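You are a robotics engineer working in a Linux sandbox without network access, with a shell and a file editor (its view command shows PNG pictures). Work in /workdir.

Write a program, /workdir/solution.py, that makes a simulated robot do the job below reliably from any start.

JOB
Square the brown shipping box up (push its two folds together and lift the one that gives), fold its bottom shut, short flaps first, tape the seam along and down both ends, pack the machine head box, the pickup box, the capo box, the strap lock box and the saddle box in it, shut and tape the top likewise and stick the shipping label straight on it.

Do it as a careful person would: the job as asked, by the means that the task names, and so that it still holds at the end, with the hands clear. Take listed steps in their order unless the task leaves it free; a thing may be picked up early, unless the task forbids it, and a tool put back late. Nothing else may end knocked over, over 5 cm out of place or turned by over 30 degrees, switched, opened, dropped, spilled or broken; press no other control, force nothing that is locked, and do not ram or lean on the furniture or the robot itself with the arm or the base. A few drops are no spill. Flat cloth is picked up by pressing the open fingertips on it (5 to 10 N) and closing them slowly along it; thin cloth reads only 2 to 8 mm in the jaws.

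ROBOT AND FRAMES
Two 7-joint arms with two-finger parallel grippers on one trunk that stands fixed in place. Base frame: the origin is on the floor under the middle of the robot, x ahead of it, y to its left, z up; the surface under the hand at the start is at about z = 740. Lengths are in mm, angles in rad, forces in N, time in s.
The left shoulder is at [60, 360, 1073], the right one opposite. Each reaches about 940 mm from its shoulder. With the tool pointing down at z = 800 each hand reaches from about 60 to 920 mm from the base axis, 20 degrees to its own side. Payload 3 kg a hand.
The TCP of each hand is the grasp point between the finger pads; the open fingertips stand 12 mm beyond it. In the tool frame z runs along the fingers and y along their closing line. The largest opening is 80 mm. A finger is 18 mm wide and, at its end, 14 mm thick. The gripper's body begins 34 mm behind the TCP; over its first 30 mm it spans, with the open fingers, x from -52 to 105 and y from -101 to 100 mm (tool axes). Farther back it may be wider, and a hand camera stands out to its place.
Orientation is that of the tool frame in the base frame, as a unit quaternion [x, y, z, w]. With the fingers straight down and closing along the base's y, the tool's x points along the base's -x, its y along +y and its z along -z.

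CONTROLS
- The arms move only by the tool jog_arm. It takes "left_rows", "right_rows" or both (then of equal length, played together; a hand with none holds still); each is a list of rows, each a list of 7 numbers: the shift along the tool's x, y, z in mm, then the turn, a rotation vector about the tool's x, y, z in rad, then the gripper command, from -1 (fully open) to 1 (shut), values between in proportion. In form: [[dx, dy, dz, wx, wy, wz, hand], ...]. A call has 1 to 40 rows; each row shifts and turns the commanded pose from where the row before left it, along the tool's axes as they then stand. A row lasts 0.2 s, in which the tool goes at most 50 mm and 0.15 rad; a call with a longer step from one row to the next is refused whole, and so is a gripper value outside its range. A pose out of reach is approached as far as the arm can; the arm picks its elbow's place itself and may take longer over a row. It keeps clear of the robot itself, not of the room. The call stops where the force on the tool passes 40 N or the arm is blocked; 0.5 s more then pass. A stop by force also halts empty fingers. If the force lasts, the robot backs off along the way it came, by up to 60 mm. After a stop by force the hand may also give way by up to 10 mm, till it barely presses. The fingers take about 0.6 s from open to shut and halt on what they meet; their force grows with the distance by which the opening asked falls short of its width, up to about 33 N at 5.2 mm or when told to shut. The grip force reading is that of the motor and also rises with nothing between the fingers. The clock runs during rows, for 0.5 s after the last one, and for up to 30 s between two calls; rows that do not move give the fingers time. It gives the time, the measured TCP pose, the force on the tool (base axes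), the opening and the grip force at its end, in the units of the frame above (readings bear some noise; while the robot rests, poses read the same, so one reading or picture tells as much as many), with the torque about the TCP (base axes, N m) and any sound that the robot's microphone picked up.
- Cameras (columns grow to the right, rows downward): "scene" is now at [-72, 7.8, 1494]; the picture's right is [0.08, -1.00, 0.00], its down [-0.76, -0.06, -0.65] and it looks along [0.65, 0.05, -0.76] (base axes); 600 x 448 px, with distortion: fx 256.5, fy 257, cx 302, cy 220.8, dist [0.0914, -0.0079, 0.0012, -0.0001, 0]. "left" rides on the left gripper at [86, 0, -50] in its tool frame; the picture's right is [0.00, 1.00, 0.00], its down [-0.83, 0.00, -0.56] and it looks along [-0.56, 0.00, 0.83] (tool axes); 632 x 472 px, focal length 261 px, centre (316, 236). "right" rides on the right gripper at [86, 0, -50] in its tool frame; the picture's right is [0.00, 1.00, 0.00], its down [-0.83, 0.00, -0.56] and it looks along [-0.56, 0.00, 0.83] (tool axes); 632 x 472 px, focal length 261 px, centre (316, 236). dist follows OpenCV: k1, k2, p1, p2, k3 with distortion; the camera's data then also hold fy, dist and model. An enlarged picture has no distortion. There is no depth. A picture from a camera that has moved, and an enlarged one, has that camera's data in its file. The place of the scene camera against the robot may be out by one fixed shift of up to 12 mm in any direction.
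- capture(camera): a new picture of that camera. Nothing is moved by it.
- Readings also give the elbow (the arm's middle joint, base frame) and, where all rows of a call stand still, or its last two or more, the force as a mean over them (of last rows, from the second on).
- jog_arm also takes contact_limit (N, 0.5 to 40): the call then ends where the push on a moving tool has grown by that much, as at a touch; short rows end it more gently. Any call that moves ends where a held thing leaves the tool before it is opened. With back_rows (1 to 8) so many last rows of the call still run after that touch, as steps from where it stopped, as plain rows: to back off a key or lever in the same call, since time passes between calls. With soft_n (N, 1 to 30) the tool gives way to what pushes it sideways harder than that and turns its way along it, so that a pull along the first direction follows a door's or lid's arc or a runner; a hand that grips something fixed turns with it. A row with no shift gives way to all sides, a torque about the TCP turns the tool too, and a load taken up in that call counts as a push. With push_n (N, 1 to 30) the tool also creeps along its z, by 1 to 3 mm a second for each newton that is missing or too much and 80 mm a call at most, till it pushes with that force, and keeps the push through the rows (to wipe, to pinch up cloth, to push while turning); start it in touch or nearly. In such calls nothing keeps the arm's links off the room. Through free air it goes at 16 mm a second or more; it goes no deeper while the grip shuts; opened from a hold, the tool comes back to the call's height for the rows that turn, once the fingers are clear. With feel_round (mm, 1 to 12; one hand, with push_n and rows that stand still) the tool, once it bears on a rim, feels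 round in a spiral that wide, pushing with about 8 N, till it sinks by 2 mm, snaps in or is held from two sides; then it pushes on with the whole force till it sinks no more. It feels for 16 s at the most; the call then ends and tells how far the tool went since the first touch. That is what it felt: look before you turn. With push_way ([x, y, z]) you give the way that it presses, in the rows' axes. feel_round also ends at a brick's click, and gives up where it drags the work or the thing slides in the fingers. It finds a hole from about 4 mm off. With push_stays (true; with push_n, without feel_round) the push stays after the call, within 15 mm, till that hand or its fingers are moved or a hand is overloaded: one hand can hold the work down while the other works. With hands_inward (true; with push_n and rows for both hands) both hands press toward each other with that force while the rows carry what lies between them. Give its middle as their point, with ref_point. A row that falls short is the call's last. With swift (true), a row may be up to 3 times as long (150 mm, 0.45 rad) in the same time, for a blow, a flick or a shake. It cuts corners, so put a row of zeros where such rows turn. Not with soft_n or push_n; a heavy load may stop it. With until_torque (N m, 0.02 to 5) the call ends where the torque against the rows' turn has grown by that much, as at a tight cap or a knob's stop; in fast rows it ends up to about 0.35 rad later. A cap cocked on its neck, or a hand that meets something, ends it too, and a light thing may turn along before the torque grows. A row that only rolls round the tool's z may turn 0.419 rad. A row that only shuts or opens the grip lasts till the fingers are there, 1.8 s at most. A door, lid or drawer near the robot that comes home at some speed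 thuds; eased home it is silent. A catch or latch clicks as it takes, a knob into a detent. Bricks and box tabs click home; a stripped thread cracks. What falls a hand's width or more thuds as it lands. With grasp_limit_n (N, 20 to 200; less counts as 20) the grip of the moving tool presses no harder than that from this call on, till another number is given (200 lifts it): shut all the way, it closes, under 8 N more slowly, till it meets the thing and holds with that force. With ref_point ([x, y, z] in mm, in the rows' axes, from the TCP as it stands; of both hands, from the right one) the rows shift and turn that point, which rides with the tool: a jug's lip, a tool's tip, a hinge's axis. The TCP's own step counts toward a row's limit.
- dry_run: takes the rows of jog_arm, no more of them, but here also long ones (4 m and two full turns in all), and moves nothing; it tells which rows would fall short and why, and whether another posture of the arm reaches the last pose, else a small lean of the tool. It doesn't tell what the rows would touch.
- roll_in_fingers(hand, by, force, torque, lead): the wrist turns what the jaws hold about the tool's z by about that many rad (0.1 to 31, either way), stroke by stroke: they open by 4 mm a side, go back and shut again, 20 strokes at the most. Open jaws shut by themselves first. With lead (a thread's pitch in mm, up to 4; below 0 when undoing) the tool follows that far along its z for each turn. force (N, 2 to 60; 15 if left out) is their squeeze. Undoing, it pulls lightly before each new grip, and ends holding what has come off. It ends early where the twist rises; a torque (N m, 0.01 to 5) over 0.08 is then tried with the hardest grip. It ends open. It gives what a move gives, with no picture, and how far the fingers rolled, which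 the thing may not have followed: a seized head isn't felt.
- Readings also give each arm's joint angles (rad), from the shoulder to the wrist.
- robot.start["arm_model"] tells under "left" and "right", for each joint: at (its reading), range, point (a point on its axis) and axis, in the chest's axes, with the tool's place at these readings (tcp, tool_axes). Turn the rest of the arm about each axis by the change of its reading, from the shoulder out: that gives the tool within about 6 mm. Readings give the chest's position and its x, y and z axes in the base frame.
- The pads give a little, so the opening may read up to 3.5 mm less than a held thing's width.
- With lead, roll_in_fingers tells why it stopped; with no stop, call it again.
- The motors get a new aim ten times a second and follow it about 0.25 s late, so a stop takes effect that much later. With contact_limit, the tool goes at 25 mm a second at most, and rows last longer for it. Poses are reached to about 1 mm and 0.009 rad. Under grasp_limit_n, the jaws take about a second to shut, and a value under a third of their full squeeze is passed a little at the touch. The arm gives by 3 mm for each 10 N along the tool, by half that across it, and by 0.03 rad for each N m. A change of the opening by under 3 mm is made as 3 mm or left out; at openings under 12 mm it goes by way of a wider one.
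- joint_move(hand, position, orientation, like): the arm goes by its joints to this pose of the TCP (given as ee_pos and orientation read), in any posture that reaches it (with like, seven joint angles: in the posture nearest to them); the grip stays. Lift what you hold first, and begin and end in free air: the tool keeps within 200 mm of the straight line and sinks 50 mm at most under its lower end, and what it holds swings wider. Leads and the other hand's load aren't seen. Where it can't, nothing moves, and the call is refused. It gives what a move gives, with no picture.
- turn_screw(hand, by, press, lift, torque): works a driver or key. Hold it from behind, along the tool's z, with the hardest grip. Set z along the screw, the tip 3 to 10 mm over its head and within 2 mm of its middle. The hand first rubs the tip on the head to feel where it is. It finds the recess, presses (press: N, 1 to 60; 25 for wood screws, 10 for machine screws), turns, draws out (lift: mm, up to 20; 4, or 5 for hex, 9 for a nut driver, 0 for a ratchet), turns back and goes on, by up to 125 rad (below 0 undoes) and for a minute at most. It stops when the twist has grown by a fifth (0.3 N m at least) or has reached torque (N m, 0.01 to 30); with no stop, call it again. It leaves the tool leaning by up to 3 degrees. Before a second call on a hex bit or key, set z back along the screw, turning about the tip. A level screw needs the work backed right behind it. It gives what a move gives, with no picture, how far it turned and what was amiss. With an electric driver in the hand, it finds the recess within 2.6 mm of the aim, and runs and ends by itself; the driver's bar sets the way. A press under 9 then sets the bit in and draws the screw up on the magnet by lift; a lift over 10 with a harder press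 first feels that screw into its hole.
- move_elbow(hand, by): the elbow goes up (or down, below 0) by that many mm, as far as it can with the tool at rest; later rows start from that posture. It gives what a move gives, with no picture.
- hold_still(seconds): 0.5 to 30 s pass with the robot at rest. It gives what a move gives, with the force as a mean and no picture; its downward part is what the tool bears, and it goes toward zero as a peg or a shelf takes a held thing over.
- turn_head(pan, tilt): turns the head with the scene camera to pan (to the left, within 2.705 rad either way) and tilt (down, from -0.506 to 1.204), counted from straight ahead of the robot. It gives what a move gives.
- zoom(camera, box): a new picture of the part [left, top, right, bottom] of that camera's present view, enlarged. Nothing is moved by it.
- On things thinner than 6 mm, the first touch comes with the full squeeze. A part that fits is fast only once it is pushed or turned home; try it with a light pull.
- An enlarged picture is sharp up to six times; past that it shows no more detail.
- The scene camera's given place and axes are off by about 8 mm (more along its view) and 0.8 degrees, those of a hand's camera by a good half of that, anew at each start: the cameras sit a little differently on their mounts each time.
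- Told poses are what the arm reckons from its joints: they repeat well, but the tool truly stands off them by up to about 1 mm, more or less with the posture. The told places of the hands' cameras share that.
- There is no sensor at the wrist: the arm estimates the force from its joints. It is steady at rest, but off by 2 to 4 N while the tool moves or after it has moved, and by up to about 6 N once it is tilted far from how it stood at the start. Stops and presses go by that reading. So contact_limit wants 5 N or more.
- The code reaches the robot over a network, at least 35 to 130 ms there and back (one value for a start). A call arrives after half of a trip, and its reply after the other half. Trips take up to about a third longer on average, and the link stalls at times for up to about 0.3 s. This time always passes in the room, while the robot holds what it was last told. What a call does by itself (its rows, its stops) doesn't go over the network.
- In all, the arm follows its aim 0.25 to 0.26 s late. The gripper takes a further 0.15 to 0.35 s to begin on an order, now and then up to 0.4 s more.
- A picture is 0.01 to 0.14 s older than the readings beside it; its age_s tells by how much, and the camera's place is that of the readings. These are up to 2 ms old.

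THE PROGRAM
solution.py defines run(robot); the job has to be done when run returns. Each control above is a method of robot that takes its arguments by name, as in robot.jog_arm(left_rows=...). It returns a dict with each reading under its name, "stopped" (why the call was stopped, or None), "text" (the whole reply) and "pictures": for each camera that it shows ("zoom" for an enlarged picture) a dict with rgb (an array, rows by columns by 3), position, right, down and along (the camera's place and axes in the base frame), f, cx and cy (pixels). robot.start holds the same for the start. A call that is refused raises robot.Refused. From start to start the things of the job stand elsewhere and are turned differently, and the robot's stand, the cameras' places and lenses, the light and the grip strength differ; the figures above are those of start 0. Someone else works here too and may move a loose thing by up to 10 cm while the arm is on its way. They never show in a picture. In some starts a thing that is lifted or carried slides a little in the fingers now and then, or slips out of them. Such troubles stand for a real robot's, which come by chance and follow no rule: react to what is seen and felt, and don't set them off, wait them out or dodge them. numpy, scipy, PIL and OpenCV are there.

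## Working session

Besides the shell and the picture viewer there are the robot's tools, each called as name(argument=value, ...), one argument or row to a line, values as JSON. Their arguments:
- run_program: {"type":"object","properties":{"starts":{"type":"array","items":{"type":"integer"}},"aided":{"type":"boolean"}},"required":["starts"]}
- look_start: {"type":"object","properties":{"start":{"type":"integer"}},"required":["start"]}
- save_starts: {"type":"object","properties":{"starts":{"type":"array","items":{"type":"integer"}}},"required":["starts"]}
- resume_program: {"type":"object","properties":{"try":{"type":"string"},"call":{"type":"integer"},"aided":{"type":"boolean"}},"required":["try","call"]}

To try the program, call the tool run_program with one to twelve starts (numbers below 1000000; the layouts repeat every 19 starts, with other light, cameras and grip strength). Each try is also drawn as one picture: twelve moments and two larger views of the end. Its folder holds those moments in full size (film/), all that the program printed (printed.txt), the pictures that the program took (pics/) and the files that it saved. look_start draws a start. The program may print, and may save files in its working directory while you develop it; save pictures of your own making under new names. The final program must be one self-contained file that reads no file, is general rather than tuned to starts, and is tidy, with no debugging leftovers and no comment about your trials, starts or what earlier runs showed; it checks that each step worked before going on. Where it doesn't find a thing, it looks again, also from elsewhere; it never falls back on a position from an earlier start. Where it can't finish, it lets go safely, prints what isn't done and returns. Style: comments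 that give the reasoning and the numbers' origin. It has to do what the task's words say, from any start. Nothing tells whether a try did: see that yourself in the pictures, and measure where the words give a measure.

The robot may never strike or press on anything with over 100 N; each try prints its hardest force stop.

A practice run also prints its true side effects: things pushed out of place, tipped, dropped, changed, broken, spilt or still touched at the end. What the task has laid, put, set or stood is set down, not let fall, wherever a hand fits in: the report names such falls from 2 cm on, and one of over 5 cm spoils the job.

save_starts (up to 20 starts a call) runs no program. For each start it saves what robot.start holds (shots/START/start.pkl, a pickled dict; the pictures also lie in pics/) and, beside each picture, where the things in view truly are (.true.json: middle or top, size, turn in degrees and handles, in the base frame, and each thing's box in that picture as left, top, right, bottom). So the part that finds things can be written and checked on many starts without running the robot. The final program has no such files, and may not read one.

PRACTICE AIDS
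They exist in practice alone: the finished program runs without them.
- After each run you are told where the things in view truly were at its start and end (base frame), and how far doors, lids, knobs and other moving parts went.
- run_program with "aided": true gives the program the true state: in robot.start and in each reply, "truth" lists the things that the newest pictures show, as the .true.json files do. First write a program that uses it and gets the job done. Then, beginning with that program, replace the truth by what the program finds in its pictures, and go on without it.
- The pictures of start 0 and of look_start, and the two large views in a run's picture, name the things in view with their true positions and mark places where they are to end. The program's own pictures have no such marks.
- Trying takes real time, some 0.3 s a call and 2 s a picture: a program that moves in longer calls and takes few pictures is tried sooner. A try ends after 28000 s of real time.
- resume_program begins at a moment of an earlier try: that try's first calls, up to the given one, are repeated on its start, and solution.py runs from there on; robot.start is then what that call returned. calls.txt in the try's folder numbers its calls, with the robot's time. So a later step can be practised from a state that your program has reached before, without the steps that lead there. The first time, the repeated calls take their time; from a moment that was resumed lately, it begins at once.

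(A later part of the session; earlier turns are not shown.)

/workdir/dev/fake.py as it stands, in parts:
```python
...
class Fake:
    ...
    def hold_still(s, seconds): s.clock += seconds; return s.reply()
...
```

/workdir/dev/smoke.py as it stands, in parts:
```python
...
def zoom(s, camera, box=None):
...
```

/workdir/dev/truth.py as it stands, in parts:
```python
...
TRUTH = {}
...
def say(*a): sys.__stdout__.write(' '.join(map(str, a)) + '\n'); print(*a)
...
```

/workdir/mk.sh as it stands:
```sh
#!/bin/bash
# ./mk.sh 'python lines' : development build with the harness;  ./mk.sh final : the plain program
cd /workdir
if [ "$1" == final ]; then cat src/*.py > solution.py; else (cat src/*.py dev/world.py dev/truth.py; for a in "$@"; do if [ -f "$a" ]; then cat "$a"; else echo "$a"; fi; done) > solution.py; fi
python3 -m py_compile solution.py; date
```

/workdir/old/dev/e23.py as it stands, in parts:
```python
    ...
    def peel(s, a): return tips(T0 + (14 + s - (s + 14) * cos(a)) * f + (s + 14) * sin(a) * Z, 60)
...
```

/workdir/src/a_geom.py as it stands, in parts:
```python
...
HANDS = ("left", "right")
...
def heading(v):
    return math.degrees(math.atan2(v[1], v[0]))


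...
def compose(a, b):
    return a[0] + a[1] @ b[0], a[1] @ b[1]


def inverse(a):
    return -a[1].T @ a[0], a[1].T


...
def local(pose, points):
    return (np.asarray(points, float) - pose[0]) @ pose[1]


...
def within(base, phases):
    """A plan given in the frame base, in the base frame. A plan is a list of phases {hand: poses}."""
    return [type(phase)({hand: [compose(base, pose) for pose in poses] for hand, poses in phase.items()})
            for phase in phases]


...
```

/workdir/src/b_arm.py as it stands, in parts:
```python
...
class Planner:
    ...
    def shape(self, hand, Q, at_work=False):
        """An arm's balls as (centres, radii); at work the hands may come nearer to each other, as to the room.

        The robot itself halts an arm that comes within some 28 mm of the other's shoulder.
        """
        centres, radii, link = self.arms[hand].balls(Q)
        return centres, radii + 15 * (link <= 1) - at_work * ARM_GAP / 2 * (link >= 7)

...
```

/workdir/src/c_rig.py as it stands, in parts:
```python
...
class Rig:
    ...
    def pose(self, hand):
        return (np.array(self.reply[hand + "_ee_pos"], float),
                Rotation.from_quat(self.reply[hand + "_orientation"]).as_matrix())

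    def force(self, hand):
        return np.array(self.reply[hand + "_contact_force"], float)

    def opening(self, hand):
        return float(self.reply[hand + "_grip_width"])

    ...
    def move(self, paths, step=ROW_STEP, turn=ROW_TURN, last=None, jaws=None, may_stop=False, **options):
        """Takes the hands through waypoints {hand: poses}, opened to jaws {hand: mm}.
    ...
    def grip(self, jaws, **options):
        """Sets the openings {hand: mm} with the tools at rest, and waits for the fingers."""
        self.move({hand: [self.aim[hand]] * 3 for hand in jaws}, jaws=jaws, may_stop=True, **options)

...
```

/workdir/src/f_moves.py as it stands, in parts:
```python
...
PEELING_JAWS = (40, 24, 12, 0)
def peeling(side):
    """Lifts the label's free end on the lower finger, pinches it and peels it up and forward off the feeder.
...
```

run_program(
  starts=[1002,1003,1006,1000,1005],
  aided=true,
)

```text
start 1002: the program ran to its end; ended at 1179 s after 800 calls; force stops 0; side effects: none; picture: runs/106_start1002/film.png
truly, at the start (base frame, mm): brown shipping box middle [535.0, 171.0, 742.0], turned -90.0 degrees; machine head box middle [510.0, 380.0, 759.0], turned -86.0 degrees; brown shipping box inside top [490.0, 171.0, 829.0], turned -90.0 degrees; pickup box middle [425.0, 375.0, 758.0], turned -89.0 degrees; capo box middle [780.0, 333.0, 754.0], turned -160.0 degrees; strap lock box middle [599.0, 457.0, 755.0], turned -52.0 degrees; saddle box middle [812.0, 98.0, 752.0], turned 102.0 degrees; shipping label middle [680.0, -380.0, 815.0], turned -90.0 degrees; brown shipping box back wall middle [535.0, -1.0, 752.0], turned to 178.0 degrees (shut 90.0, open 0.0); brown shipping box back top flap middle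 [629.0, -1.0, 752.0], turned to 0.0 degrees (shut 90.0, open 0.0); brown shipping box back bottom flap middle [441.0, -1.0, 752.0], turned to 0.0 degrees (shut 90.0, open 0.0); brown shipping box left bottom flap middle [445.0, 200.0, 749.0], turned to 0.0 degrees (shut 90.0, open 0.0); red tape gun middle [548.0, -216.0, 769.0], turned 2.0 degrees; brown shipping box front top flap middle [629.0, 171.0, 742.0], turned to 0.0 degrees (shut 90.0, open 0.0); brown shipping box left wall middle [535.0, 200.0, 749.0], turned to 2.0 degrees (shut 90.0, open 0.0); brown shipping box left top flap middle [626.0, 200.0, 749.0], turned to 0.0 degrees (shut 90.0, open 0.0)
truly, at the end (base frame, mm): brown shipping box middle [452.0, -33.0, 792.0], turned 132.0 degrees; machine head box middle [470.0, 102.0, 766.0], turned 41.0 degrees; brown shipping box inside top [518.0, 25.0, 748.0], turned 132.0 degrees; pickup box middle [553.0, -55.0, 765.0], turned 42.0 degrees; capo box middle [505.0, 19.0, 757.0], turned 42.0 degrees; strap lock box middle [508.0, 18.0, 786.0], turned -139.0 degrees; saddle box middle [507.0, 16.0, 814.0], turned 41.0 degrees; shipping label middle [499.0, 3.0, 845.0], turned 42.0 degrees
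truly, parts that move: brown shipping box back wall turns from 90 (shut) to 0 (open) degrees: 178 at the start, 80.6 to 178 on the way, 90.5 at the end; brown shipping box back top flap turns from 90 (shut) to 0 (open) degrees: 0 at the start, -0.3 to 90.3 on the way, 90.2 at the end; brown shipping box back bottom flap turns from 90 (shut) to 0 (open) degrees: 0 at the start, -8.4 to 90.3 on the way, 90 at the end; brown shipping box left bottom flap turns from 90 (shut) to 0 (open) degrees: 0 at the start, -0.1 to 90.1 on the way, 89.7 at the end; brown shipping box front top flap turns from 90 (shut) to 0 (open) degrees: 0 at the start, -0.8 to 90.3 on the way, 90.2 at the end; brown shipping box left wall turns from 90 (shut) to 0 (open) degrees: 2 at the start, 2 to 99.4 on the way, 89.5 at the end; brown shipping box left top flap turns from 90 (shut) to 0 (open) degrees: 0 at the start, -1.2 to 90 on the way, 89.9 at the end; brown shipping box front bottom flap turns from 90 (shut) to 0 (open) degrees: 0 at the start, -0.5 to 90.3 on the way, 90 at the end
survey benc 752 43 0.1 (0.95) cart [-0.6 -0.1] -0.1 (1.00) leaf 875 130 -89.9 (0.97) tape [-0.9 -1. ] -0.2 (0.89) labe [-0.4 -1.6] -0.1 (0.91) mach [-1.5  1.1] -0.2 (0.87) pick [-1.6  0. ] 0.0 (0.78) capo [-0.8 -0.2] -0.5 (0.95) stra [ 0.9 -1.7] 0.9 (0.94) sadd [0.4 0.9] 0.7 (0.86)
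#225 Could not tape its bottom: stopped in row 1 (right hand): the held thing left the tool; the commanded pose is now the measured one.
#263 Could not tape its bottom: stopped in row 5 (right hand): the held thing left the tool; the commanded pose is now the measured one.
#286 Could not tape its bottom: stopped in row 5 (right hand): the held thing left the tool; the commanded pose is now the measured one.
#572 Could not pack the saddle box: stopped (left hand): the held thing left the tool; the commanded pose is now the measured one.

start 1003: the program ran to its end; ended at 985 s after 642 calls; force stops 0; side effects: none; picture: runs/106_start1003/film.png
truly, at the start (base frame, mm): brown shipping box middle [466.0, 166.0, 742.0], turned -93.0 degrees; machine head box middle [476.0, 438.0, 759.0], turned -77.0 degrees; brown shipping box inside top [421.0, 168.0, 829.0], turned -93.0 degrees; pickup box middle [371.0, 366.0, 758.0], turned -82.0 degrees; capo box middle [643.0, 395.0, 754.0], turned 56.0 degrees; strap lock box middle [677.0, 274.0, 755.0], turned -104.0 degrees; saddle box middle [728.0, 151.0, 752.0], turned -87.0 degrees; shipping label middle [764.0, -323.0, 815.0], turned -73.0 degrees; brown shipping box back top flap middle [552.0, -11.0, 752.0], turned to 0.0 degrees (shut 90.0, open 0.0); brown shipping box back wall middle [458.0, -6.0, 752.0], turned to 178.0 degrees (shut 90.0, open 0.0); red tape gun middle [531.0, -198.0, 769.0], turned 11.0 degrees; brown shipping box back bottom flap middle [363.0, -2.0, 752.0], turned to 0.0 degrees (shut 90.0, open 0.0); brown shipping box front top flap middle [560.0, 161.0, 742.0], turned to 0.0 degrees (shut 90.0, open 0.0); brown shipping box left top flap middle [558.0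, 190.0, 749.0], turned to 0.0 degrees (shut 90.0, open 0.0); brown shipping box left wall middle [467.0, 195.0, 749.0], turned to 2.0 degrees (shut 90.0, open 0.0); brown shipping box left bottom flap middle [377.0, 199.0, 749.0], turned to 0.0 degrees (shut 90.0, open 0.0)
truly, at the end (base frame, mm): brown shipping box middle [452.0, -10.0, 792.0], turned 134.0 degrees; machine head box middle [464.0, 127.0, 766.0], turned -134.0 degrees; brown shipping box inside top [515.0, 51.0, 748.0], turned 134.0 degrees; pickup box middle [593.0, 8.0, 765.0], turned -136.0 degrees; capo box middle [506.0, 46.0, 757.0], turned -136.0 degrees; strap lock box middle [508.0, 43.0, 786.0], turned 44.0 degrees; saddle box middle [507.0, 44.0, 814.0], turned 44.0 degrees; shipping label middle [500.0, 28.0, 845.0], turned 44.0 degrees; brown shipping box right top flap middle [464.0, 105.0, 839.0], turned to 89.9 degrees (shut 90.0, open 0.0)
truly, parts that move: brown shipping box back top flap turns from 90 (shut) to 0 (open) degrees: 0 at the start, -0.3 to 90.3 on the way, 90.2 at the end; brown shipping box back wall turns from 90 (shut) to 0 (open) degrees: 178 at the start, 80.9 to 178 on the way, 90.6 at the end; brown shipping box back bottom flap turns from 90 (shut) to 0 (open) degrees: 0 at the start, -8 to 90.3 on the way, 90 at the end; brown shipping box front top flap turns from 90 (shut) to 0 (open) degrees: 0 at the start, -0.5 to 90.3 on the way, 90.2 at the end; brown shipping box left top flap turns from 90 (shut) to 0 (open) degrees: 0 at the start, -1.5 to 90 on the way, 89.9 at the end; brown shipping box left wall turns from 90 (shut) to 0 (open) degrees: 2 at the start, 2 to 99.1 on the way, 89.4 at the end; brown shipping box left bottom flap turns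 from 90 (shut) to 0 (open) degrees: 0 at the start, -0.3 to 90.5 on the way, 89.7 at the end; brown shipping box front bottom flap turns from 90 (shut) to 0 (open) degrees: 0 at the start, -0.1 to 90.3 on the way, 90 at the end
survey benc 702 42 -0.3 (0.91) cart [ 0.1 -0.5] 0.1 (1.00) leaf 847 140 -89.1 (0.98) tape [ 0.5 -1.3] 0.1 (0.90) labe [ 2.2 -0.4] 0.4 (0.93) mach [-1.8 -1.1] 0.3 (0.84) pick [-0.2 -1.8] -0.3 (0.76) capo [-0.1 -2.4] 0.0 (0.72) stra [-0.8 -0.6] 0.5 (0.71) sadd [-1.2 -0.1] 0.8 (0.82)

start 1006: the program ran to its end; ended at 1144 s after 702 calls; force stops 0; side effects: none; picture: runs/106_start1006/film.png
truly, at the start (base frame, mm): brown shipping box middle [600.0, 176.0, 742.0], turned -78.0 degrees; machine head box middle [630.0, 375.0, 759.0], turned -90.0 degrees; brown shipping box inside top [557.0, 166.0, 829.0], turned -78.0 degrees; pickup box middle [488.0, 454.0, 758.0], turned -96.0 degrees; capo box middle [729.0, 457.0, 754.0], turned 81.0 degrees; strap lock box middle [829.0, 322.0, 755.0], turned 126.0 degrees; saddle box middle [867.0, 140.0, 752.0], turned 34.0 degrees; shipping label middle [901.0, -388.0, 815.0], turned -92.0 degrees; brown shipping box back bottom flap middle [545.0, -12.0, 752.0], turned to 0.0 degrees (shut 90.0, open 0.0); brown shipping box back wall middle [637.0, 8.0, 752.0], turned to 178.0 degrees (shut 90.0, open 0.0); brown shipping box front bottom flap middle [508.0, 156.0, 742.0], turned to 0.0 degrees (shut 90.0, open 0.0); brown shipping box left bottom flap middle [506.0, 185.0, 749.0], turned to 0.0 degrees (shut 90.0, open 0.0); brown shipping box back top flap middle [729.0, 28.0, 752.0], turned to 0.0 degrees (shut 90.0, open 0.0); red tape gun middle [672.0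, -199.0, 769.0], turned 17.0 degrees; brown shipping box left wall middle [594.0, 204.0, 749.0], turned to 2.0 degrees (shut 90.0, open 0.0); brown shipping box left top flap middle [683.0, 223.0, 749.0], turned to 0.0 degrees (shut 90.0, open 0.0)
truly, at the end (base frame, mm): brown shipping box middle [501.0, -27.0, 792.0], turned 123.0 degrees; machine head box middle [511.0, 89.0, 766.0], turned 35.0 degrees; brown shipping box inside top [574.0, 21.0, 748.0], turned 123.0 degrees; pickup box middle [640.0, -32.0, 765.0], turned -147.0 degrees; capo box middle [563.0, 21.0, 757.0], turned -147.0 degrees; strap lock box middle [564.0, 18.0, 786.0], turned -148.0 degrees; saddle box middle [563.0, 17.0, 814.0], turned 32.0 degrees; shipping label middle [547.0, 8.0, 845.0], turned 33.0 degrees
truly, parts that move: brown shipping box back bottom flap turns from 90 (shut) to 0 (open) degrees: 0 at the start, -10.3 to 90.3 on the way, 90 at the end; brown shipping box back wall turns from 90 (shut) to 0 (open) degrees: 178 at the start, 80.7 to 178 on the way, 91.5 at the end; brown shipping box front bottom flap turns from 90 (shut) to 0 (open) degrees: 0 at the start, 0 to 90.3 on the way, 90 at the end; brown shipping box left bottom flap turns from 90 (shut) to 0 (open) degrees: 0 at the start, -0.6 to 90.2 on the way, 89.7 at the end; brown shipping box back top flap turns from 90 (shut) to 0 (open) degrees: 0 at the start, -0.3 to 90.2 on the way, 90.1 at the end; brown shipping box left wall turns from 90 (shut) to 0 (open) degrees: 2 at the start, 2 to 99.3 on the way, 88.5 at the end; brown shipping box left top flap turns from 90 (shut) to 0 (open) degrees: 0 at the start, -1.2 to 90 on the way, 89.9 at the end; brown shipping box front top flap turns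 from 90 (shut) to 0 (open) degrees: 0 at the start, -0.5 to 90.2 on the way, 90.1 at the end
survey benc 850 43 -0.3 (0.93) cart [1.1 0.1] 0.1 (0.99) leaf 985 124 -85.0 (0.98) tape [ 1.5 -3.2] -0.2 (0.91) labe [ 4.1 -1.2] 0.8 (0.90) mach [-0.1  0.7] 0.7 (0.88) pick [ 1.9 -4.5] 9.5 (0.39) capo [ 0.1 -0.7] 0.1 (0.84) stra [0.  0.4] -0.0 (0.94) sadd [-1.  1.] 0.5 (0.78)
#389 Could not pack the pickup box: the pickup box is not in the fingers.

start 1000: the program ran to its end; ended at 1443 s after 843 calls; force stops 0; side effects: none; picture: runs/106_start1000/film.png
truly, at the start (base frame, mm): brown shipping box middle [372.0, 176.0, 742.0], turned -91.0 degrees; machine head box middle [415.0, 397.0, 759.0], turned -90.0 degrees; brown shipping box inside top [328.0, 177.0, 829.0], turned -91.0 degrees; pickup box middle [321.0, 425.0, 758.0], turned 25.0 degrees; capo box middle [485.0, 365.0, 754.0], turned 77.0 degrees; strap lock box middle [664.0, 444.0, 755.0], turned 171.0 degrees; saddle box middle [632.0, 67.0, 752.0], turned 167.0 degrees; shipping label middle [584.0, -415.0, 815.0], turned -74.0 degrees; shipping box leaflet middle [875.0, 124.0, 873.0], turned -75.0 degrees; brown shipping box back top flap middle [463.0, 2.0, 752.0], turned to 0.0 degrees (shut 90.0, open 0.0); brown shipping box left wall middle [373.0, 205.0, 749.0], turned to 2.0 degrees (shut 90.0, open 0.0); brown shipping box left top flap middle [463.0, 203.0, 749.0], turned to 0.0 degrees (shut 90.0, open 0.0); brown shipping box left bottom flap middle [282.0, 207.0, 749.0], turned to 0.0 degrees (shut 90.0, open 0.0); brown shipping box front top flap middle [466.0, 174.0, 742.0], turned to 0.0 degrees (shut 90.0, open 0.0); brown shipping box front bottom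 flap middle [278.0, 178.0, 742.0], turned to 0.0 degrees (shut 90.0, open 0.0); brown shipping box back wall middle [369.0, 4.0, 752.0], turned to 178.0 degrees (shut 90.0, open 0.0)
truly, at the end (base frame, mm): brown shipping box middle [449.0, -36.0, 792.0], turned 132.0 degrees; machine head box middle [471.0, 102.0, 766.0], turned -139.0 degrees; brown shipping box inside top [515.0, 22.0, 748.0], turned 132.0 degrees; pickup box middle [552.0, -55.0, 765.0], turned -138.0 degrees; capo box middle [505.0, 16.0, 757.0], turned -139.0 degrees; strap lock box middle [506.0, 14.0, 786.0], turned -138.0 degrees; saddle box middle [506.0, 13.0, 814.0], turned -138.0 degrees; shipping label middle [497.0, 0.0, 845.0], turned 42.0 degrees
truly, parts that move: brown shipping box back top flap turns from 90 (shut) to 0 (open) degrees: 0 at the start, -0.3 to 90.3 on the way, 90.2 at the end; brown shipping box left wall turns from 90 (shut) to 0 (open) degrees: 2 at the start, 2 to 99.9 on the way, 89.4 at the end; brown shipping box left top flap turns from 90 (shut) to 0 (open) degrees: 0 at the start, -1.2 to 90 on the way, 89.9 at the end; brown shipping box left bottom flap turns from 90 (shut) to 0 (open) degrees: 0 at the start, 0 to 90.7 on the way, 89.7 at the end; brown shipping box front top flap turns from 90 (shut) to 0 (open) degrees: 0 at the start, -0.5 to 90.3 on the way, 90.2 at the end; brown shipping box front bottom flap turns from 90 (shut) to 0 (open) degrees: 0 at the start, -0.1 to 90.3 on the way, 90 at the end; brown shipping box back wall turns from 90 (shut) to 0 (open) degrees: 178 at the start, 80.1 to 178 on the way, 90.6 at the end; brown shipping box back bottom flap turns from 90 (shut) to 0 (open) degrees: 0 at the start, -8.2 to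 90.3 on the way, 90 at the end
survey benc 653 42 -0.2 (0.95) cart [-0. -1.] 0.2 (1.00) leaf 784 99 -75.6 (0.97) tape [-0.5 -1.4] 0.0 (0.85) labe [ 0.8 -2. ] 0.6 (0.80) mach [-1.3 -1. ] 0.3 (0.72) pick [ 1.6 -2.2] 0.5 (0.72) capo [-0.6 -1.6] 0.7 (0.76) stra [-1.6  0.9] -0.1 (0.91) sadd [-0.   0.5] 0.5 (0.80)
#69 Could not make room: stopped in row 3 (left hand): the held thing left the tool; the commanded pose is now the measured one.
#122 Could not make room: stopped (left hand): the held thing left the tool; the commanded pose is now the measured one.
#432 Could not pack the machine head box: stopped in row 3 (left hand): the held thing left the tool; the commanded pose is now the measured one.
#685 Could not tape its top: stopped in row 5 (right hand): the held thing left the tool; the commanded pose is now the measured one.

start 1005: the program ran to its end; ended at 1192 s after 755 calls; force stops 0; side effects: none; picture: runs/106_start1005/film.png
truly, at the start (base frame, mm): brown shipping box middle [435.0, 171.0, 742.0], turned -90.0 degrees; machine head box middle [517.0, 427.0, 759.0], turned 6.0 degrees; brown shipping box inside top [390.0, 171.0, 829.0], turned -90.0 degrees; pickup box middle [394.0, 384.0, 758.0], turned 89.0 degrees; capo box middle [661.0, 376.0, 754.0], turned -173.0 degrees; strap lock box middle [610.0, 221.0, 755.0], turned 104.0 degrees; saddle box middle [696.0, 219.0, 752.0], turned -55.0 degrees; shipping label middle [580.0, -380.0, 815.0], turned -90.0 degrees; brown shipping box back top flap middle [529.0, -1.0, 752.0], turned to 0.0 degrees (shut 90.0, open 0.0); brown shipping box back wall middle [435.0, -1.0, 752.0], turned to 178.0 degrees (shut 90.0, open 0.0); shipping box leaflet middle [869.0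, 130.0, 873.0], turned -90.0 degrees; brown shipping box left wall middle [435.0, 200.0, 749.0], turned to 2.0 degrees (shut 90.0, open 0.0); brown shipping box front top flap middle [529.0, 171.0, 742.0], turned to 0.0 degrees (shut 90.0, open 0.0); brown shipping box left top flap middle [526.0, 200.0, 749.0], turned to 0.0 degrees (shut 90.0, open 0.0); red tape gun middle [448.0, -216.0, 769.0], turned 2.0 degrees; brown shipping box left bottom flap middle [345.0, 200.0, 749.0], turned to 0.0 degrees (shut 90.0, open 0.0)
truly, at the end (base frame, mm): brown shipping box middle [450.0, -31.0, 792.0], turned 132.0 degrees; machine head box middle [466.0, 99.0, 766.0], turned 47.0 degrees; brown shipping box inside top [515.0, 27.0, 748.0], turned 132.0 degrees; pickup box middle [591.0, -22.0, 765.0], turned 42.0 degrees; capo box middle [503.0, 21.0, 757.0], turned 42.0 degrees; strap lock box middle [507.0, 20.0, 786.0], turned -138.0 degrees; saddle box middle [506.0, 19.0, 814.0], turned 42.0 degrees; shipping label middle [498.0, 7.0, 845.0], turned 42.0 degrees
truly, parts that move: brown shipping box back top flap turns from 90 (shut) to 0 (open) degrees: 0 at the start, -0.3 to 90.3 on the way, 90.2 at the end; brown shipping box back wall turns from 90 (shut) to 0 (open) degrees: 178 at the start, 80.3 to 178 on the way, 90.4 at the end; brown shipping box left wall turns from 90 (shut) to 0 (open) degrees: 2 at the start, 2 to 99.7 on the way, 89.6 at the end; brown shipping box front top flap turns from 90 (shut) to 0 (open) degrees: 0 at the start, -0.6 to 90.3 on the way, 90.2 at the end; brown shipping box left top flap turns from 90 (shut) to 0 (open) degrees: 0 at the start, -1.2 to 90 on the way, 89.9 at the end; brown shipping box left bottom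 flap turns from 90 (shut) to 0 (open) degrees: 0 at the start, -0.1 to 90.4 on the way, 89.7 at the end; brown shipping box back bottom flap turns from 90 (shut) to 0 (open) degrees: 0 at the start, -8.1 to 90.3 on the way, 90 at the end; brown shipping box front bottom flap turns from 90 (shut) to 0 (open) degrees: 0 at the start, -0.4 to 90.3 on the way, 90 at the end
survey benc 652 43 -0.0 (0.97) cart [ 0.2 -0.4] 0.1 (1.00) leaf 775 130 -90.2 (0.98) tape [-0.1 -1.8] -0.1 (0.92) labe [ 0.6 -1.9] 0.2 (0.92) mach [-0.3 -1.4] -0.7 (0.84) pick [-0.8 -0.6] 0.1 (0.79) capo [ 0.2 -0.6] -0.7 (0.92) stra [-0.4 -0.1] 0.3 (0.93) sadd [-0.   0.8] -0.2 (0.78)
#61 Could not make room: stopped in row 3 (left hand): the held thing left the tool; the commanded pose is now the measured one.
#384 Could not pack the machine head box: stopped in row 3 (left hand): the held thing left the tool; the commanded pose is now the measured one.
```

```bash
cd /workdir && ls runs/105_start1003 runs/105_start1003/pics | head -30 && tail -60 runs/105_start1003/calls.txt | cut -c1-150 && cat runs/105_start1003/printed.txt
```

```text
runs/105_start1003:
calls.txt
film
film.png
pics
printed.txt
solution.py

runs/105_start1003/pics:
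000_left.json
000_left.png
000_right.json
000_right.png
000_scene.json
000_scene.png
005_zoom.json
005_zoom.png
006_zoom.json
006_zoom.png
007_zoom.json
007_zoom.png
008_zoom.json
008_zoom.png
009_zoom.json
009_zoom.png
010_zoom.json
010_zoom.png
011_zoom.json
011_zoom.png
013_zoom.json
563 921.5 s jog_arm
564 923.9 s jog_arm
565 924.9 s jog_arm
566 926.3 s jog_arm
567 927.3 s jog_arm
568 928.5 s jog_arm
569 935.2 s jog_arm
570 935.3 s zoom
571 935.5 s zoom
572 935.6 s zoom
573 937.4 s hold_still
574 939.6 s joint_move
575 941.7 s joint_move
576 941.8 s zoom
577 942.1 s zoom
578 942.3 s zoom
579 950.8 s joint_move
580 953.6 s joint_move
581 954.5 s joint_move
582 956.2 s jog_arm
583 956.3 s zoom
584 956.4 s zoom
585 956.6 s zoom
586 959.1 s jog_arm
587 961.5 s jog_arm
588 962.5 s jog_arm
589 963.8 s jog_arm
590 965.1 s jog_arm
591 966.6 s hold_still
592 968.2 s jog_arm
593 969.5 s jog_arm
594 972.3 s joint_move
595 974.5 s joint_move
596 974.5 s zoom
597 974.8 s zoom
598 975.0 s zoom
599 981.6 s joint_move
600 983.7 s joint_move
601 984.5 s joint_move
602 986.2 s jog_arm
603 986.3 s zoom
604 986.4 s zoom
605 986.6 s zoom
606 989.1 s jog_arm
607 991.5 s jog_arm
608 992.5 s jog_arm
609 993.8 s jog_arm
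610 994.9 s jog_arm
611 996.0 s jog_arm
612 1002.7 s jog_arm
613 1002.8 s zoom
614 1002.9 s zoom
615 1003.1 s zoom
616 1005.7 s hold_still
617 1007.8 s joint_move
618 1009.9 s joint_move
619 1010.0 s zoom
620 1010.2 s zoom
621 1010.4 s zoom
622 1014.3 s hold_still
Could not lay the label on it: the label has stayed on its feeder.
Could not lay the label on it: stopped in row 2 (right hand): the force on the tool passed its limit at 40 N (the readings are from after the stop); the commanded pose is now the measured one.
Could not lay the label on it: the label has stayed on its feeder.
Could not lay the label on it: no posture of the arms serves for the move.
Not done: lay the label on it, press the label down.
```

```bash
cd /workdir && for s in 1002 1003 1006 1000 1005; do echo "--- $s"; sed -n '/== step 16/,/== step 17/p' runs/106_start$s/trace.txt | grep -v NOTE | cut -c1-170 | head -14; done
```

```text
--- 1002
== step 16 at call 721, clock 1070, real 1882: lay the label on it
   plan (-1,) 1.5
   elbow #726 {'hand': 'right', 'by': -9.903636005765748} [-1.534, 0.955, 1.36, 2.416, -1.819, 0.653, -0.483] [151.2, -624.9, 1242.1] [-0.6, -0.5, -0.9]
  1079 #727 key = self.ready({key: within(befo r F[-0.5 -0.5 -0.9] d[ 0.4 -0.   0.5] T-0.03 w40.0
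   look #730 label slr share 0.97 of 2850 moved [ 0.5 -1.9] -1.3  ERR [-0.7 -0.2] -0.1  3s
  1082 #731 move(chain([over, near]), step=20) r F[-1.9 -1.8 -1.3] d[ 0.3  0.1 -0.1] T-0.10 w40.0
  1085 #732 move(phase, step=3, jaws={"right": r F[-1.3 -1.4 -1.1] d[0.4 0.2 0.6] T0.15 w40.0
  1086 #733 move(phase, step=3, jaws={"right": r F[ 0.8 -1.9 -1. ] d[-0.1  0.3  0.3] T0.27 w24.0
  1087 #734 move(phase, step=3, jaws={"right": r F[ 0.4 -0.7 -1.5] d[0.4 0.2 0.8] T0.17 w12.0
  1090 #735 move(phase, step=3, jaws={"right": r F[ 0.9 -1.5  2.6] d[ 0.8 -0.2  1. ] T0.09 w0.4
  1091 #736 grip({"right": 0})                 r F[ 1.  -1.3  2.6] d[ 0.8 -0.2  1. ] T0.07 w0.4
  1097 #737 move(peel, step=5)                 r F[-0.9 -1.  -1.4] d[ 1.   0.3 -0.9] T-0.03 w0.4
   plan (-1, 50) 0.3
  1109 #743 key = self.ready({key: within(befo l F[ 0.2 -1.2  0.5] d[ 0.3  0.5 -0. ] T0.30 w49.6
--- 1003
== step 16 at call 560, clock 870, real 1573: lay the label on it
   plan (-1,) 1.5
   elbow #565 {'hand': 'right', 'by': -13.97477974550111} [-1.271, 1.073, 1.262, 2.135, -1.618, 0.613, -0.916] [221.1, -613.0, 1201.9] [0.0, 0.4, 1.5]
   878 #566 key = self.ready({key: within(befo r F[0.  0.5 1.6] d[0.1 0.2 0.1] T-0.03 w40.0
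   look #569 label slr share 0.93 of 3571 moved [-0.5  0.8] -0.0  ERR [ 1.3 -1.7] 0.4  3s
   881 #570 move(chain([over, near]), step=20) r F[-0.9 -0.8  0.7] d[ 0.4  0.9 -0.5] T-0.22 w40.0
   884 #571 move(phase, step=3, jaws={"right": r F[-1.2 -2.   0.1] d[ 0.4  0.  -0.4] T-0.18 w40.2
   884 #572 move(phase, step=3, jaws={"right": r F[-0.8 -0.2  0.2] d[1.  0.7 0. ] T-0.08 w24.2
   886 #573 move(phase, step=3, jaws={"right": r F[ 0.4 -0.1 -1.3] d[0.4 0.5 0.5] T-0.08 w12.2
   887 #574 move(phase, step=3, jaws={"right": r F[ 2.2 -0.9  0.6] d[0.6 0.6 0.7] T0.14 w0.3
   888 #575 grip({"right": 0})                 r F[ 2.2 -0.9  1.2] d[0.6 0.6 0.7] T0.08 w0.3
   895 #576 move(peel, step=5)                 r F[-0.7  0.2 -0.3] d[ 1.8  0.  -0.5] T-0.10 w0.3
   plan (-1, 45) 0.5
   posture off by 0.11
--- 1006
== step 16 at call 620, clock 1022, real 1770: lay the label on it
   plan (1,) 1.5
  1039 #628 key = self.ready({key: within(befo r F[-1.4 -1.6  0.5] d[ 0.  -0.2 -0.6] T0.08 w40.0
   look #631 label slr share 0.87 of 2856 moved [ 1.1 -1.5] -0.3  ERR [2.9 0.4] 0.7  3s
  1042 #632 move(chain([over, near]), step=20) r F[-0.7 -1.2  0.8] d[-0.   0.1  0.3] T-0.02 w40.0
  1044 #633 move(phase, step=3, jaws={"right": r F[-1.5 -1.  -1.1] d[-0.2  0.3 -0.2] T-0.11 w40.0
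  1046 #634 move(phase, step=3, jaws={"right": r F[-2.6 -1.8 -1.1] d[-0.1  0.3 -0.6] T-0.11 w24.1
  1047 #635 move(phase, step=3, jaws={"right": r F[-0.5 -2.2 -1.3] d[-0.2  0.2 -0.4] T0.05 w11.8
  1048 #636 move(phase, step=3, jaws={"right": r F[ 0.3 -3.7  2.8] d[0.8 0.5 1.8] T0.20 w0.4
  1049 #637 grip({"right": 0})                 r F[ 0.1 -3.3  2.7] d[0.8 0.5 1.8] T0.07 w0.4
  1056 #638 move(peel, step=5)                 r F[-0.3 -2.1 -0.9] d[ 1.   0.2 -0.6] T0.17 w0.4
   plan (1, 50) 0.7
  1069 #644 key = self.ready({key: within(befo l F[ 0.9 -1.  -0.5] d[-0.1  0.3 -0. ] T-0.10 w50.0
   look #647 carton slr share 0.74 of 2189 moved [-1.6 -0.1] -0.5  ERR [4.1 0.3] 0.2 BOX [500.0, -25.0, 792.0] y123.0 t90 btf:90.2 fbf:90 ftf:90.2 ltf:90 lw:88.5 rbf:89.7
--- 1000
== step 16 at call 759, clock 1324, real 2351: lay the label on it
   plan (-1,) 1.5
   posture off by 0.10
   elbow #768 {'hand': 'right', 'by': -13.839263831188191} [-1.637, -1.147, 1.564, 2.702, 1.943, 1.178, -3.225] [162.0, -78.1, 1203.3] [0.1, -3.5, 1.1]
  1341 #769 key = self.ready({key: within(befo r F[-0.1 -3.4  1.2] d[ 0.2 -0.1 -0.4] T0.07 w40.0
   look #772 label slr share 0.87 of 1537 moved [-0.3 -1.4] -0.0  ERR [ 0.8 -0.4] 0.4  3s
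  1344 #773 move(chain([over, near]), step=20) r F[-0.7 -3.2  1.4] d[ 0.7 -0.2 -0.2] T0.06 w40.0
  1346 #774 move(phase, step=3, jaws={"right": r F[-0.3 -3.4  0.4] d[ 0.4 -0.2  0. ] T0.04 w40.0
  1347 #775 move(phase, step=3, jaws={"right": r F[ 0.  -2.8 -0.4] d[ 0.3 -0.2 -0.7] T0.05 w24.0
  1348 #776 move(phase, step=3, jaws={"right": r F[-0.6 -2.4  1.4] d[ 0.7 -0.4 -0.6] T-0.01 w11.9
  1350 #777 move(phase, step=3, jaws={"right": r F[ 3.3 -0.6  5.5] d[2.  0.1 1.3] T-0.04 w0.3
  1351 #778 grip({"right": 0})                 r F[ 3.5 -0.9  5. ] d[1.8 0.1 1.3] T-0.07 w0.3
  1357 #779 move(peel, step=5)                 r F[ 0.8 -3.   0.6] d[ 0.9 -0.  -0.4] T0.21 w0.3
   plan (-1, 50) 0.4
--- 1005
== step 16 at call 666, clock 1065, real 1877: lay the label on it
   plan (-1,) 1.5
  1080 #675 key = self.ready({key: within(befo r F[ 0.6 -1.7  0.8] d[ 0.8 -0.2  0.3] T0.03 w40.0
   look #678 label slr share 0.94 of 1686 moved [-0.1 -1.3] 0.1  ERR [ 0.2 -0.6] 0.1  3s
  1083 #679 move(chain([over, near]), step=20) r F[ 0.6 -1.5 -0.5] d[ 0.2 -0.4  0.2] T0.05 w40.0
  1086 #680 move(phase, step=3, jaws={"right": r F[-1.4 -0.9 -0.5] d[0.8 0.4 0.8] T-0.13 w40.0
  1087 #681 move(phase, step=3, jaws={"right": r F[ 1.6 -0.4 -0.9] d[0.3 0.4 0.2] T-0.01 w24.1
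  1088 #682 move(phase, step=3, jaws={"right": r F[ 1.2 -0.5 -1.1] d[ 0.6  0.4 -0.1] T-0.05 w12.2
  1089 #683 move(phase, step=3, jaws={"right": r F[ 3.9 -0.5 -1. ] d[0.5 0.1 0.4] T0.04 w0.4
  1091 #684 grip({"right": 0})                 r F[ 3.6 -0.8 -0.8] d[0.6 0.1 0.4] T0.11 w0.4
  1097 #685 move(peel, step=5)                 r F[ 0.8 -0.8 -1. ] d[1.5 0.3 0.2] T-0.00 w0.4
   plan (-1, 45) 0.6
   posture off by 0.10
   posture off by 0.11
```

```bash
cd /workdir; cat dev/own.py; sed -n 545,570p runs/105_start1003/calls.txt | tr '\n' ';'; ls dev
```

```text
9-- Gun frame (truth centre, yaw): handle axis y=-17.5, x -153..-23; roll (36,8.5) R54; roller (141.5,-50.5) R12; blade (131,-25). 4 N, COM ~x=+10. Top grip at x=-47 holds 0.9 Nm (1.2 deg elastic). Tape does NOT stick on the flat carton (runs 012, 013; any tilt).
10:- Label juts 28 mm beyond feeder (peel bar 8 mm wide at the feeder's edge).
11-- STAND-UP works (run 014): right grips back bottom flap (pitch 20, hinge 66 beyond TCP), turn to vertical. Then (run 017) both hands grip short flaps from above (22 deep), roll both wrists to theta=135 (joint limit!) and back to 90 -> tube rests square.
12-- Flap law: folded 47->rests 23, 84->44, 95->51; moment ~0.2 Nm. Both hands lean 70, closed, camera up, r=32 folds both short flaps (run 018).
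13-- Long flaps JAM on short flaps resting at 51 (gap 3.3 mm): one hand must hold both short flaps (two open fingertips, lean 20 over flap B, camera toward A) while the other folds A (lean 70).
--
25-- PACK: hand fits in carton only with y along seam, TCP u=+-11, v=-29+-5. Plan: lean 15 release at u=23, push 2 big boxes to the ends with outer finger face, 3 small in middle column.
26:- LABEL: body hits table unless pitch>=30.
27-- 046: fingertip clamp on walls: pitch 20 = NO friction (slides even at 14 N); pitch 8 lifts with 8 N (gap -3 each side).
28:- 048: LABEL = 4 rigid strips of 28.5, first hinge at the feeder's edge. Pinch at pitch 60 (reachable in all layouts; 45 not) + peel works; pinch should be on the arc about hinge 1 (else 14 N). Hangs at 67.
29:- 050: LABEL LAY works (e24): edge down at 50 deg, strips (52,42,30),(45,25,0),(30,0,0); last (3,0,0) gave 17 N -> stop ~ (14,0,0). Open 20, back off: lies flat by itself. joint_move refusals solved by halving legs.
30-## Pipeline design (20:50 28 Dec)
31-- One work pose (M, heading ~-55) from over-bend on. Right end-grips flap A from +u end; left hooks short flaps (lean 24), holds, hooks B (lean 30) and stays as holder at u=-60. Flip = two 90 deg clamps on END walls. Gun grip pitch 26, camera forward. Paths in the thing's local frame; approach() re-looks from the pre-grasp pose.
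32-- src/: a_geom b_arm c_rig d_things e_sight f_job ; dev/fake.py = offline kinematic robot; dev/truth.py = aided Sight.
--
"""own.py run_start lo hi: montage of the program's own pictures taken in those calls"""
import sys, glob, cv2, numpy as np, re
d = 'runs/' + sys.argv[1].replace('_', '_start'); lo, hi = int(sys.argv[2]), int(sys.argv[3])
calls = [l.split() for l in open(d + '/calls.txt')]; zooms = [int(c[0]) for c in calls if c[3] == 'zoom']
files = sorted(glob.glob(d + '/pics/*_zoom.png'), key=lambda f: int(re.findall(r'(\d+)_zoom', f)[0]))
print(len(zooms), len(files)); tiles = []
for n, f in zip(zooms[::-1], files[::-1]):
    if lo <= n <= hi:
        t = cv2.resize(cv2.imread(f), (474, 354)); cv2.putText(t, str(n), (5, 20), 0, 0.7, (0, 0, 255), 2); tiles.insert(0, t)
n = 3
while len(tiles) % n: tiles.append(tiles[0] * 0)
cv2.imwrite('/tmp/m.png', np.vstack([np.hstack(tiles[i:i + n]) for i in range(0, len(tiles), n)]))
545 892.5 s move_elbow;546 894.0 s jog_arm;547 897.0 s jog_arm;548 899.5 s jog_arm;549 901.3 s jog_arm;550 901.4 s zoom;551 901.6 s zoom;552 901.8 s zoom;553 902.8 s zoom;554 903.0 s zoom;555 903.3 s zoom;556 912.9 s joint_move;557 916.1 s joint_move;558 917.0 s joint_move;559 918.4 s jog_arm;560 918.5 s zoom;561 918.6 s zoom;562 918.8 s zoom;563 921.5 s jog_arm;564 923.9 s jog_arm;565 924.9 s jog_arm;566 926.3 s jog_arm;567 927.3 s jog_arm;568 928.5 s jog_arm;569 935.2 s jog_arm;570 935.3 s zoom;brief.sh
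c.py
data.py
ed.py
ends.py
faces.py
fake.py
hand.py
last.sh
layout_truth.json
layouts.py
logs.py
looks.py
mont.py
ortho.py
own.py
pics.py
replay.py
revive.py
smoke.py
study.py
survey_rec.py
tape_base.py
truth.py
vis.py
world.py
```

```bash
cd /workdir && for f in runs/{09[0-9],10[0-9]}_start*/trace.txt; do n=$(grep -c "label has stayed\|label is not to be" $f); w=$(grep "move(peel" $f | sed 's/.* w//' | tr '\n' ' '); e=$(sed -n '/== step 16/,/move(peel/p' $f | grep "look.*label" | tail -1 | sed 's/.*ERR//' | cut -c1-22); p=$(sed -n '/== step 16/,/move(peel/p' $f | grep "plan" | head -1); [ -n "$w" ] && echo "$(dirname $f | cut -d/ -f2) fails=$n w=$w $p ERR$e"; done
```

```text
092_start60 fails=0 w=0.2     plan (1,) 1.5 ERR [ 0. -0.] 0.1  3s
092_start62 fails=0 w=0.3     plan (1,) 1.5 ERR [0.4 0.6] -0.3  3s
092_start63 fails=3 w=0.3     plan (1,) 1.5 ERR [ 1.4 -2.3] 0.1  3s
092_start68 fails=3 w=0.5     plan (-1,) 0.2 ERR [0.3 0.1] 0.1  3s
092_start72 fails=0 w=0.4     plan (1,) 1.5 ERR [-1.  -0.2] -0.2  2s
092_start74 fails=0 w=0.0     plan (1,) 1.5 ERR [0.  0.4] 0.0  3s
093_start62 fails=3 w=0.0     plan (1,) 1.5 ERR [0.4 0.2] -0.3  3s
093_start63 fails=0 w=0.2     plan (1,) 1.5 ERR [ 1.1 -2.2] 0.1  3s
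093_start68 fails=0 w=0.5     plan (1,) 0.2 ERR [ 1.2 -0.3] -0.0  3s
093_start72 fails=0 w=0.4     plan (-1,) 1.5 ERR [-1.1 -0.4] -0.0  3s
093_start75 fails=0 w=0.4     plan (1,) 1.5 ERR [0.4 0.2] 0.4  3s
096_start57 fails=0 w=0.4     plan (1,) 1.3 ERR [-0.3 -0.6] -0.0  2s
096_start58 fails=0 w=0.4     plan (1,) 1.5 ERR [0.7 0.3] 0.6  2s
096_start59 fails=0 w=0.3     plan (-1,) 1.1 ERR [1.  2.2] 0.7  3s
096_start61 fails=0 w=0.4     plan (-1,) 1.5 ERR [ 0.5 -0.1] 0.1  3s
096_start62 fails=4 w=0.0     plan (1,) 1.5 ERR [0.3 0.1] -0.3  3s
096_start64 fails=0 w=0.4     plan (1,) 1.5 ERR [-1.1 -0.1] -0.1  2s
096_start74 fails=0 w=0.4     plan (-1,) 1.5 ERR [ 0.1 -0. ] 0.1  3s
098_start62 fails=0 w=0.3     plan (-1,) 1.5 ERR [ 0.8 -0.9] -0.4  3s
100_start82 fails=0 w=0.4     plan (-1,) 1.5 ERR [-0.7 -0.7] -0.1  2s
100_start84 fails=0 w=0.4     plan (-1,) 1.5 ERR [ 1.2 -0.9] 0.2  2s
100_start85 fails=0 w=0.4     plan (-1,) 1.5 ERR [ 0.5 -1.7] 0.7  2s
100_start86 fails=0 w=0.3     plan (1,) 1.5 ERR [-0.7  0.6] -0.1  2s
100_start90 fails=0 w=0.5     plan (-1,) 1.5 ERR [1.8 0.1] 0.2  2s
100_start91 fails=0 w=0.3     plan (1,) 1.5 ERR [-2.7  0.1] -0.2  2s
103_start92 fails=0 w=0.4     plan (1,) 1.4 ERR [1.8 0.2] 0.4  2s
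103_start93 fails=0 w=0.3     plan (-1,) 1.5 ERR [0.8 0.9] 0.3  2s
103_start94 fails=0 w=0.3     plan (1,) 1.5 ERR [-1.2  0.3] -0.0  2s
103_start97 fails=0 w=0.4     plan (-1,) 0.7 ERR [1.4 0.2] 0.6  2s
103_start98 fails=0 w=0.2     plan (1,) 1.5 ERR [-0.1  1.2] 0.1  2s
103_start99 fails=0 w=0.2     plan (-1,) 1.5 ERR [-1.8  0.1] -0.2  2s
106_start1000 fails=0 w=0.3     plan (-1,) 1.5 ERR [ 0.8 -0.4] 0.4  3s
106_start1002 fails=0 w=0.4     plan (-1,) 1.5 ERR [-0.7 -0.2] -0.1  3s
106_start1003 fails=0 w=0.3     plan (-1,) 1.5 ERR [ 1.3 -1.7] 0.4  3s
106_start1005 fails=0 w=0.4     plan (-1,) 1.5 ERR [ 0.2 -0.6] 0.1  3s
106_start1006 fails=0 w=0.4     plan (1,) 1.5 ERR [2.9 0.4] 0.7  3s
```

```bash
cd /workdir && cat > dev/peel_base.py <<'EOF'
# experiments on the label, from a moment of a plain run
import PIL.Image
TILES = []
def snap(g, tag, box=(170, 150, 462, 368), cam='right'):
    TRUTH.clear(); r = g.robot.zoom(camera=cam, box=list(box)); t = cv2.resize(np.ascontiguousarray(r['pictures']['zoom']['rgb']), (420, 314))
    if cam == 'right' and ROT is not None: t = cv2.resize(cv2.rotate(t, ROT), (314, 420))
    cv2.putText(t, tag, (5, 20), 0, 0.6, (255, 0, 0), 2); TILES.append(t)
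    l = TRUTH.get('shipping label'); say(tag, 'w%.1f F%s' % (g.opening('right'), g.force('right')), l and (local(L0, l['centre']), l['yaw'], l.get('tilt')))
def sheet(n=4):
    h, w = max(t.shape[0] for t in TILES), max(t.shape[1] for t in TILES)
    T = [np.pad(t, ((0, h - t.shape[0]), (0, w - t.shape[1]), (0, 0))) for t in TILES]
    while len(T) % n: T.append(T[0] * 0)
    PIL.Image.fromarray(np.vstack([np.hstack(T[i:i + n]) for i in range(0, len(T), n)])).save('sheet.png')
def adopt(job):
    g = job.rig; g.reply = g.robot.hold_still(seconds=0.5)
    g.aim = {h: g.pose(h) for h in HANDS}; g.jaws = {h: g.opening(h) for h in HANDS}
    return g
ROT = None
class Done(BaseException): pass
_run = run
def run(robot):
    try: _run(robot)
    except Done: pass
    finally:
        if TILES: sheet()
EOF
cat > /tmp/t.py <<'EOF'
def before(job, i):
    global L0
    g = adopt(job)
    side = min((1, -1), key=lambda s: -compose(g.aim['right'], inverse(peeling(s)[1]['right'][-1]))[1][2, 2])
    L0 = compose(g.aim['right'], inverse(peeling(side)[1]['right'][-1])); say('side', side, L0[0], heading(L0[1][:, 0]), L0[1][:, 2])
    over, near, *pinch, peel = within(L0, peeling(side))
    snap(g, 'near')
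    for phase, jaws in zip(pinch, PEELING_JAWS):
        g.move(phase, step=3, jaws={'right': jaws}); snap(g, 'jaws %d' % jaws)
    g.grip({'right': 0})
    for k, p in enumerate(peel['right']): g.move({'right': [p]}, step=5); snap(g, 'peel %d' % k)
    raise Done
EOF
./mk.sh 'FROM=((106,1003),16)' dev/peel_base.py /tmp/t.py
```

```text
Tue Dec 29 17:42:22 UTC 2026
```

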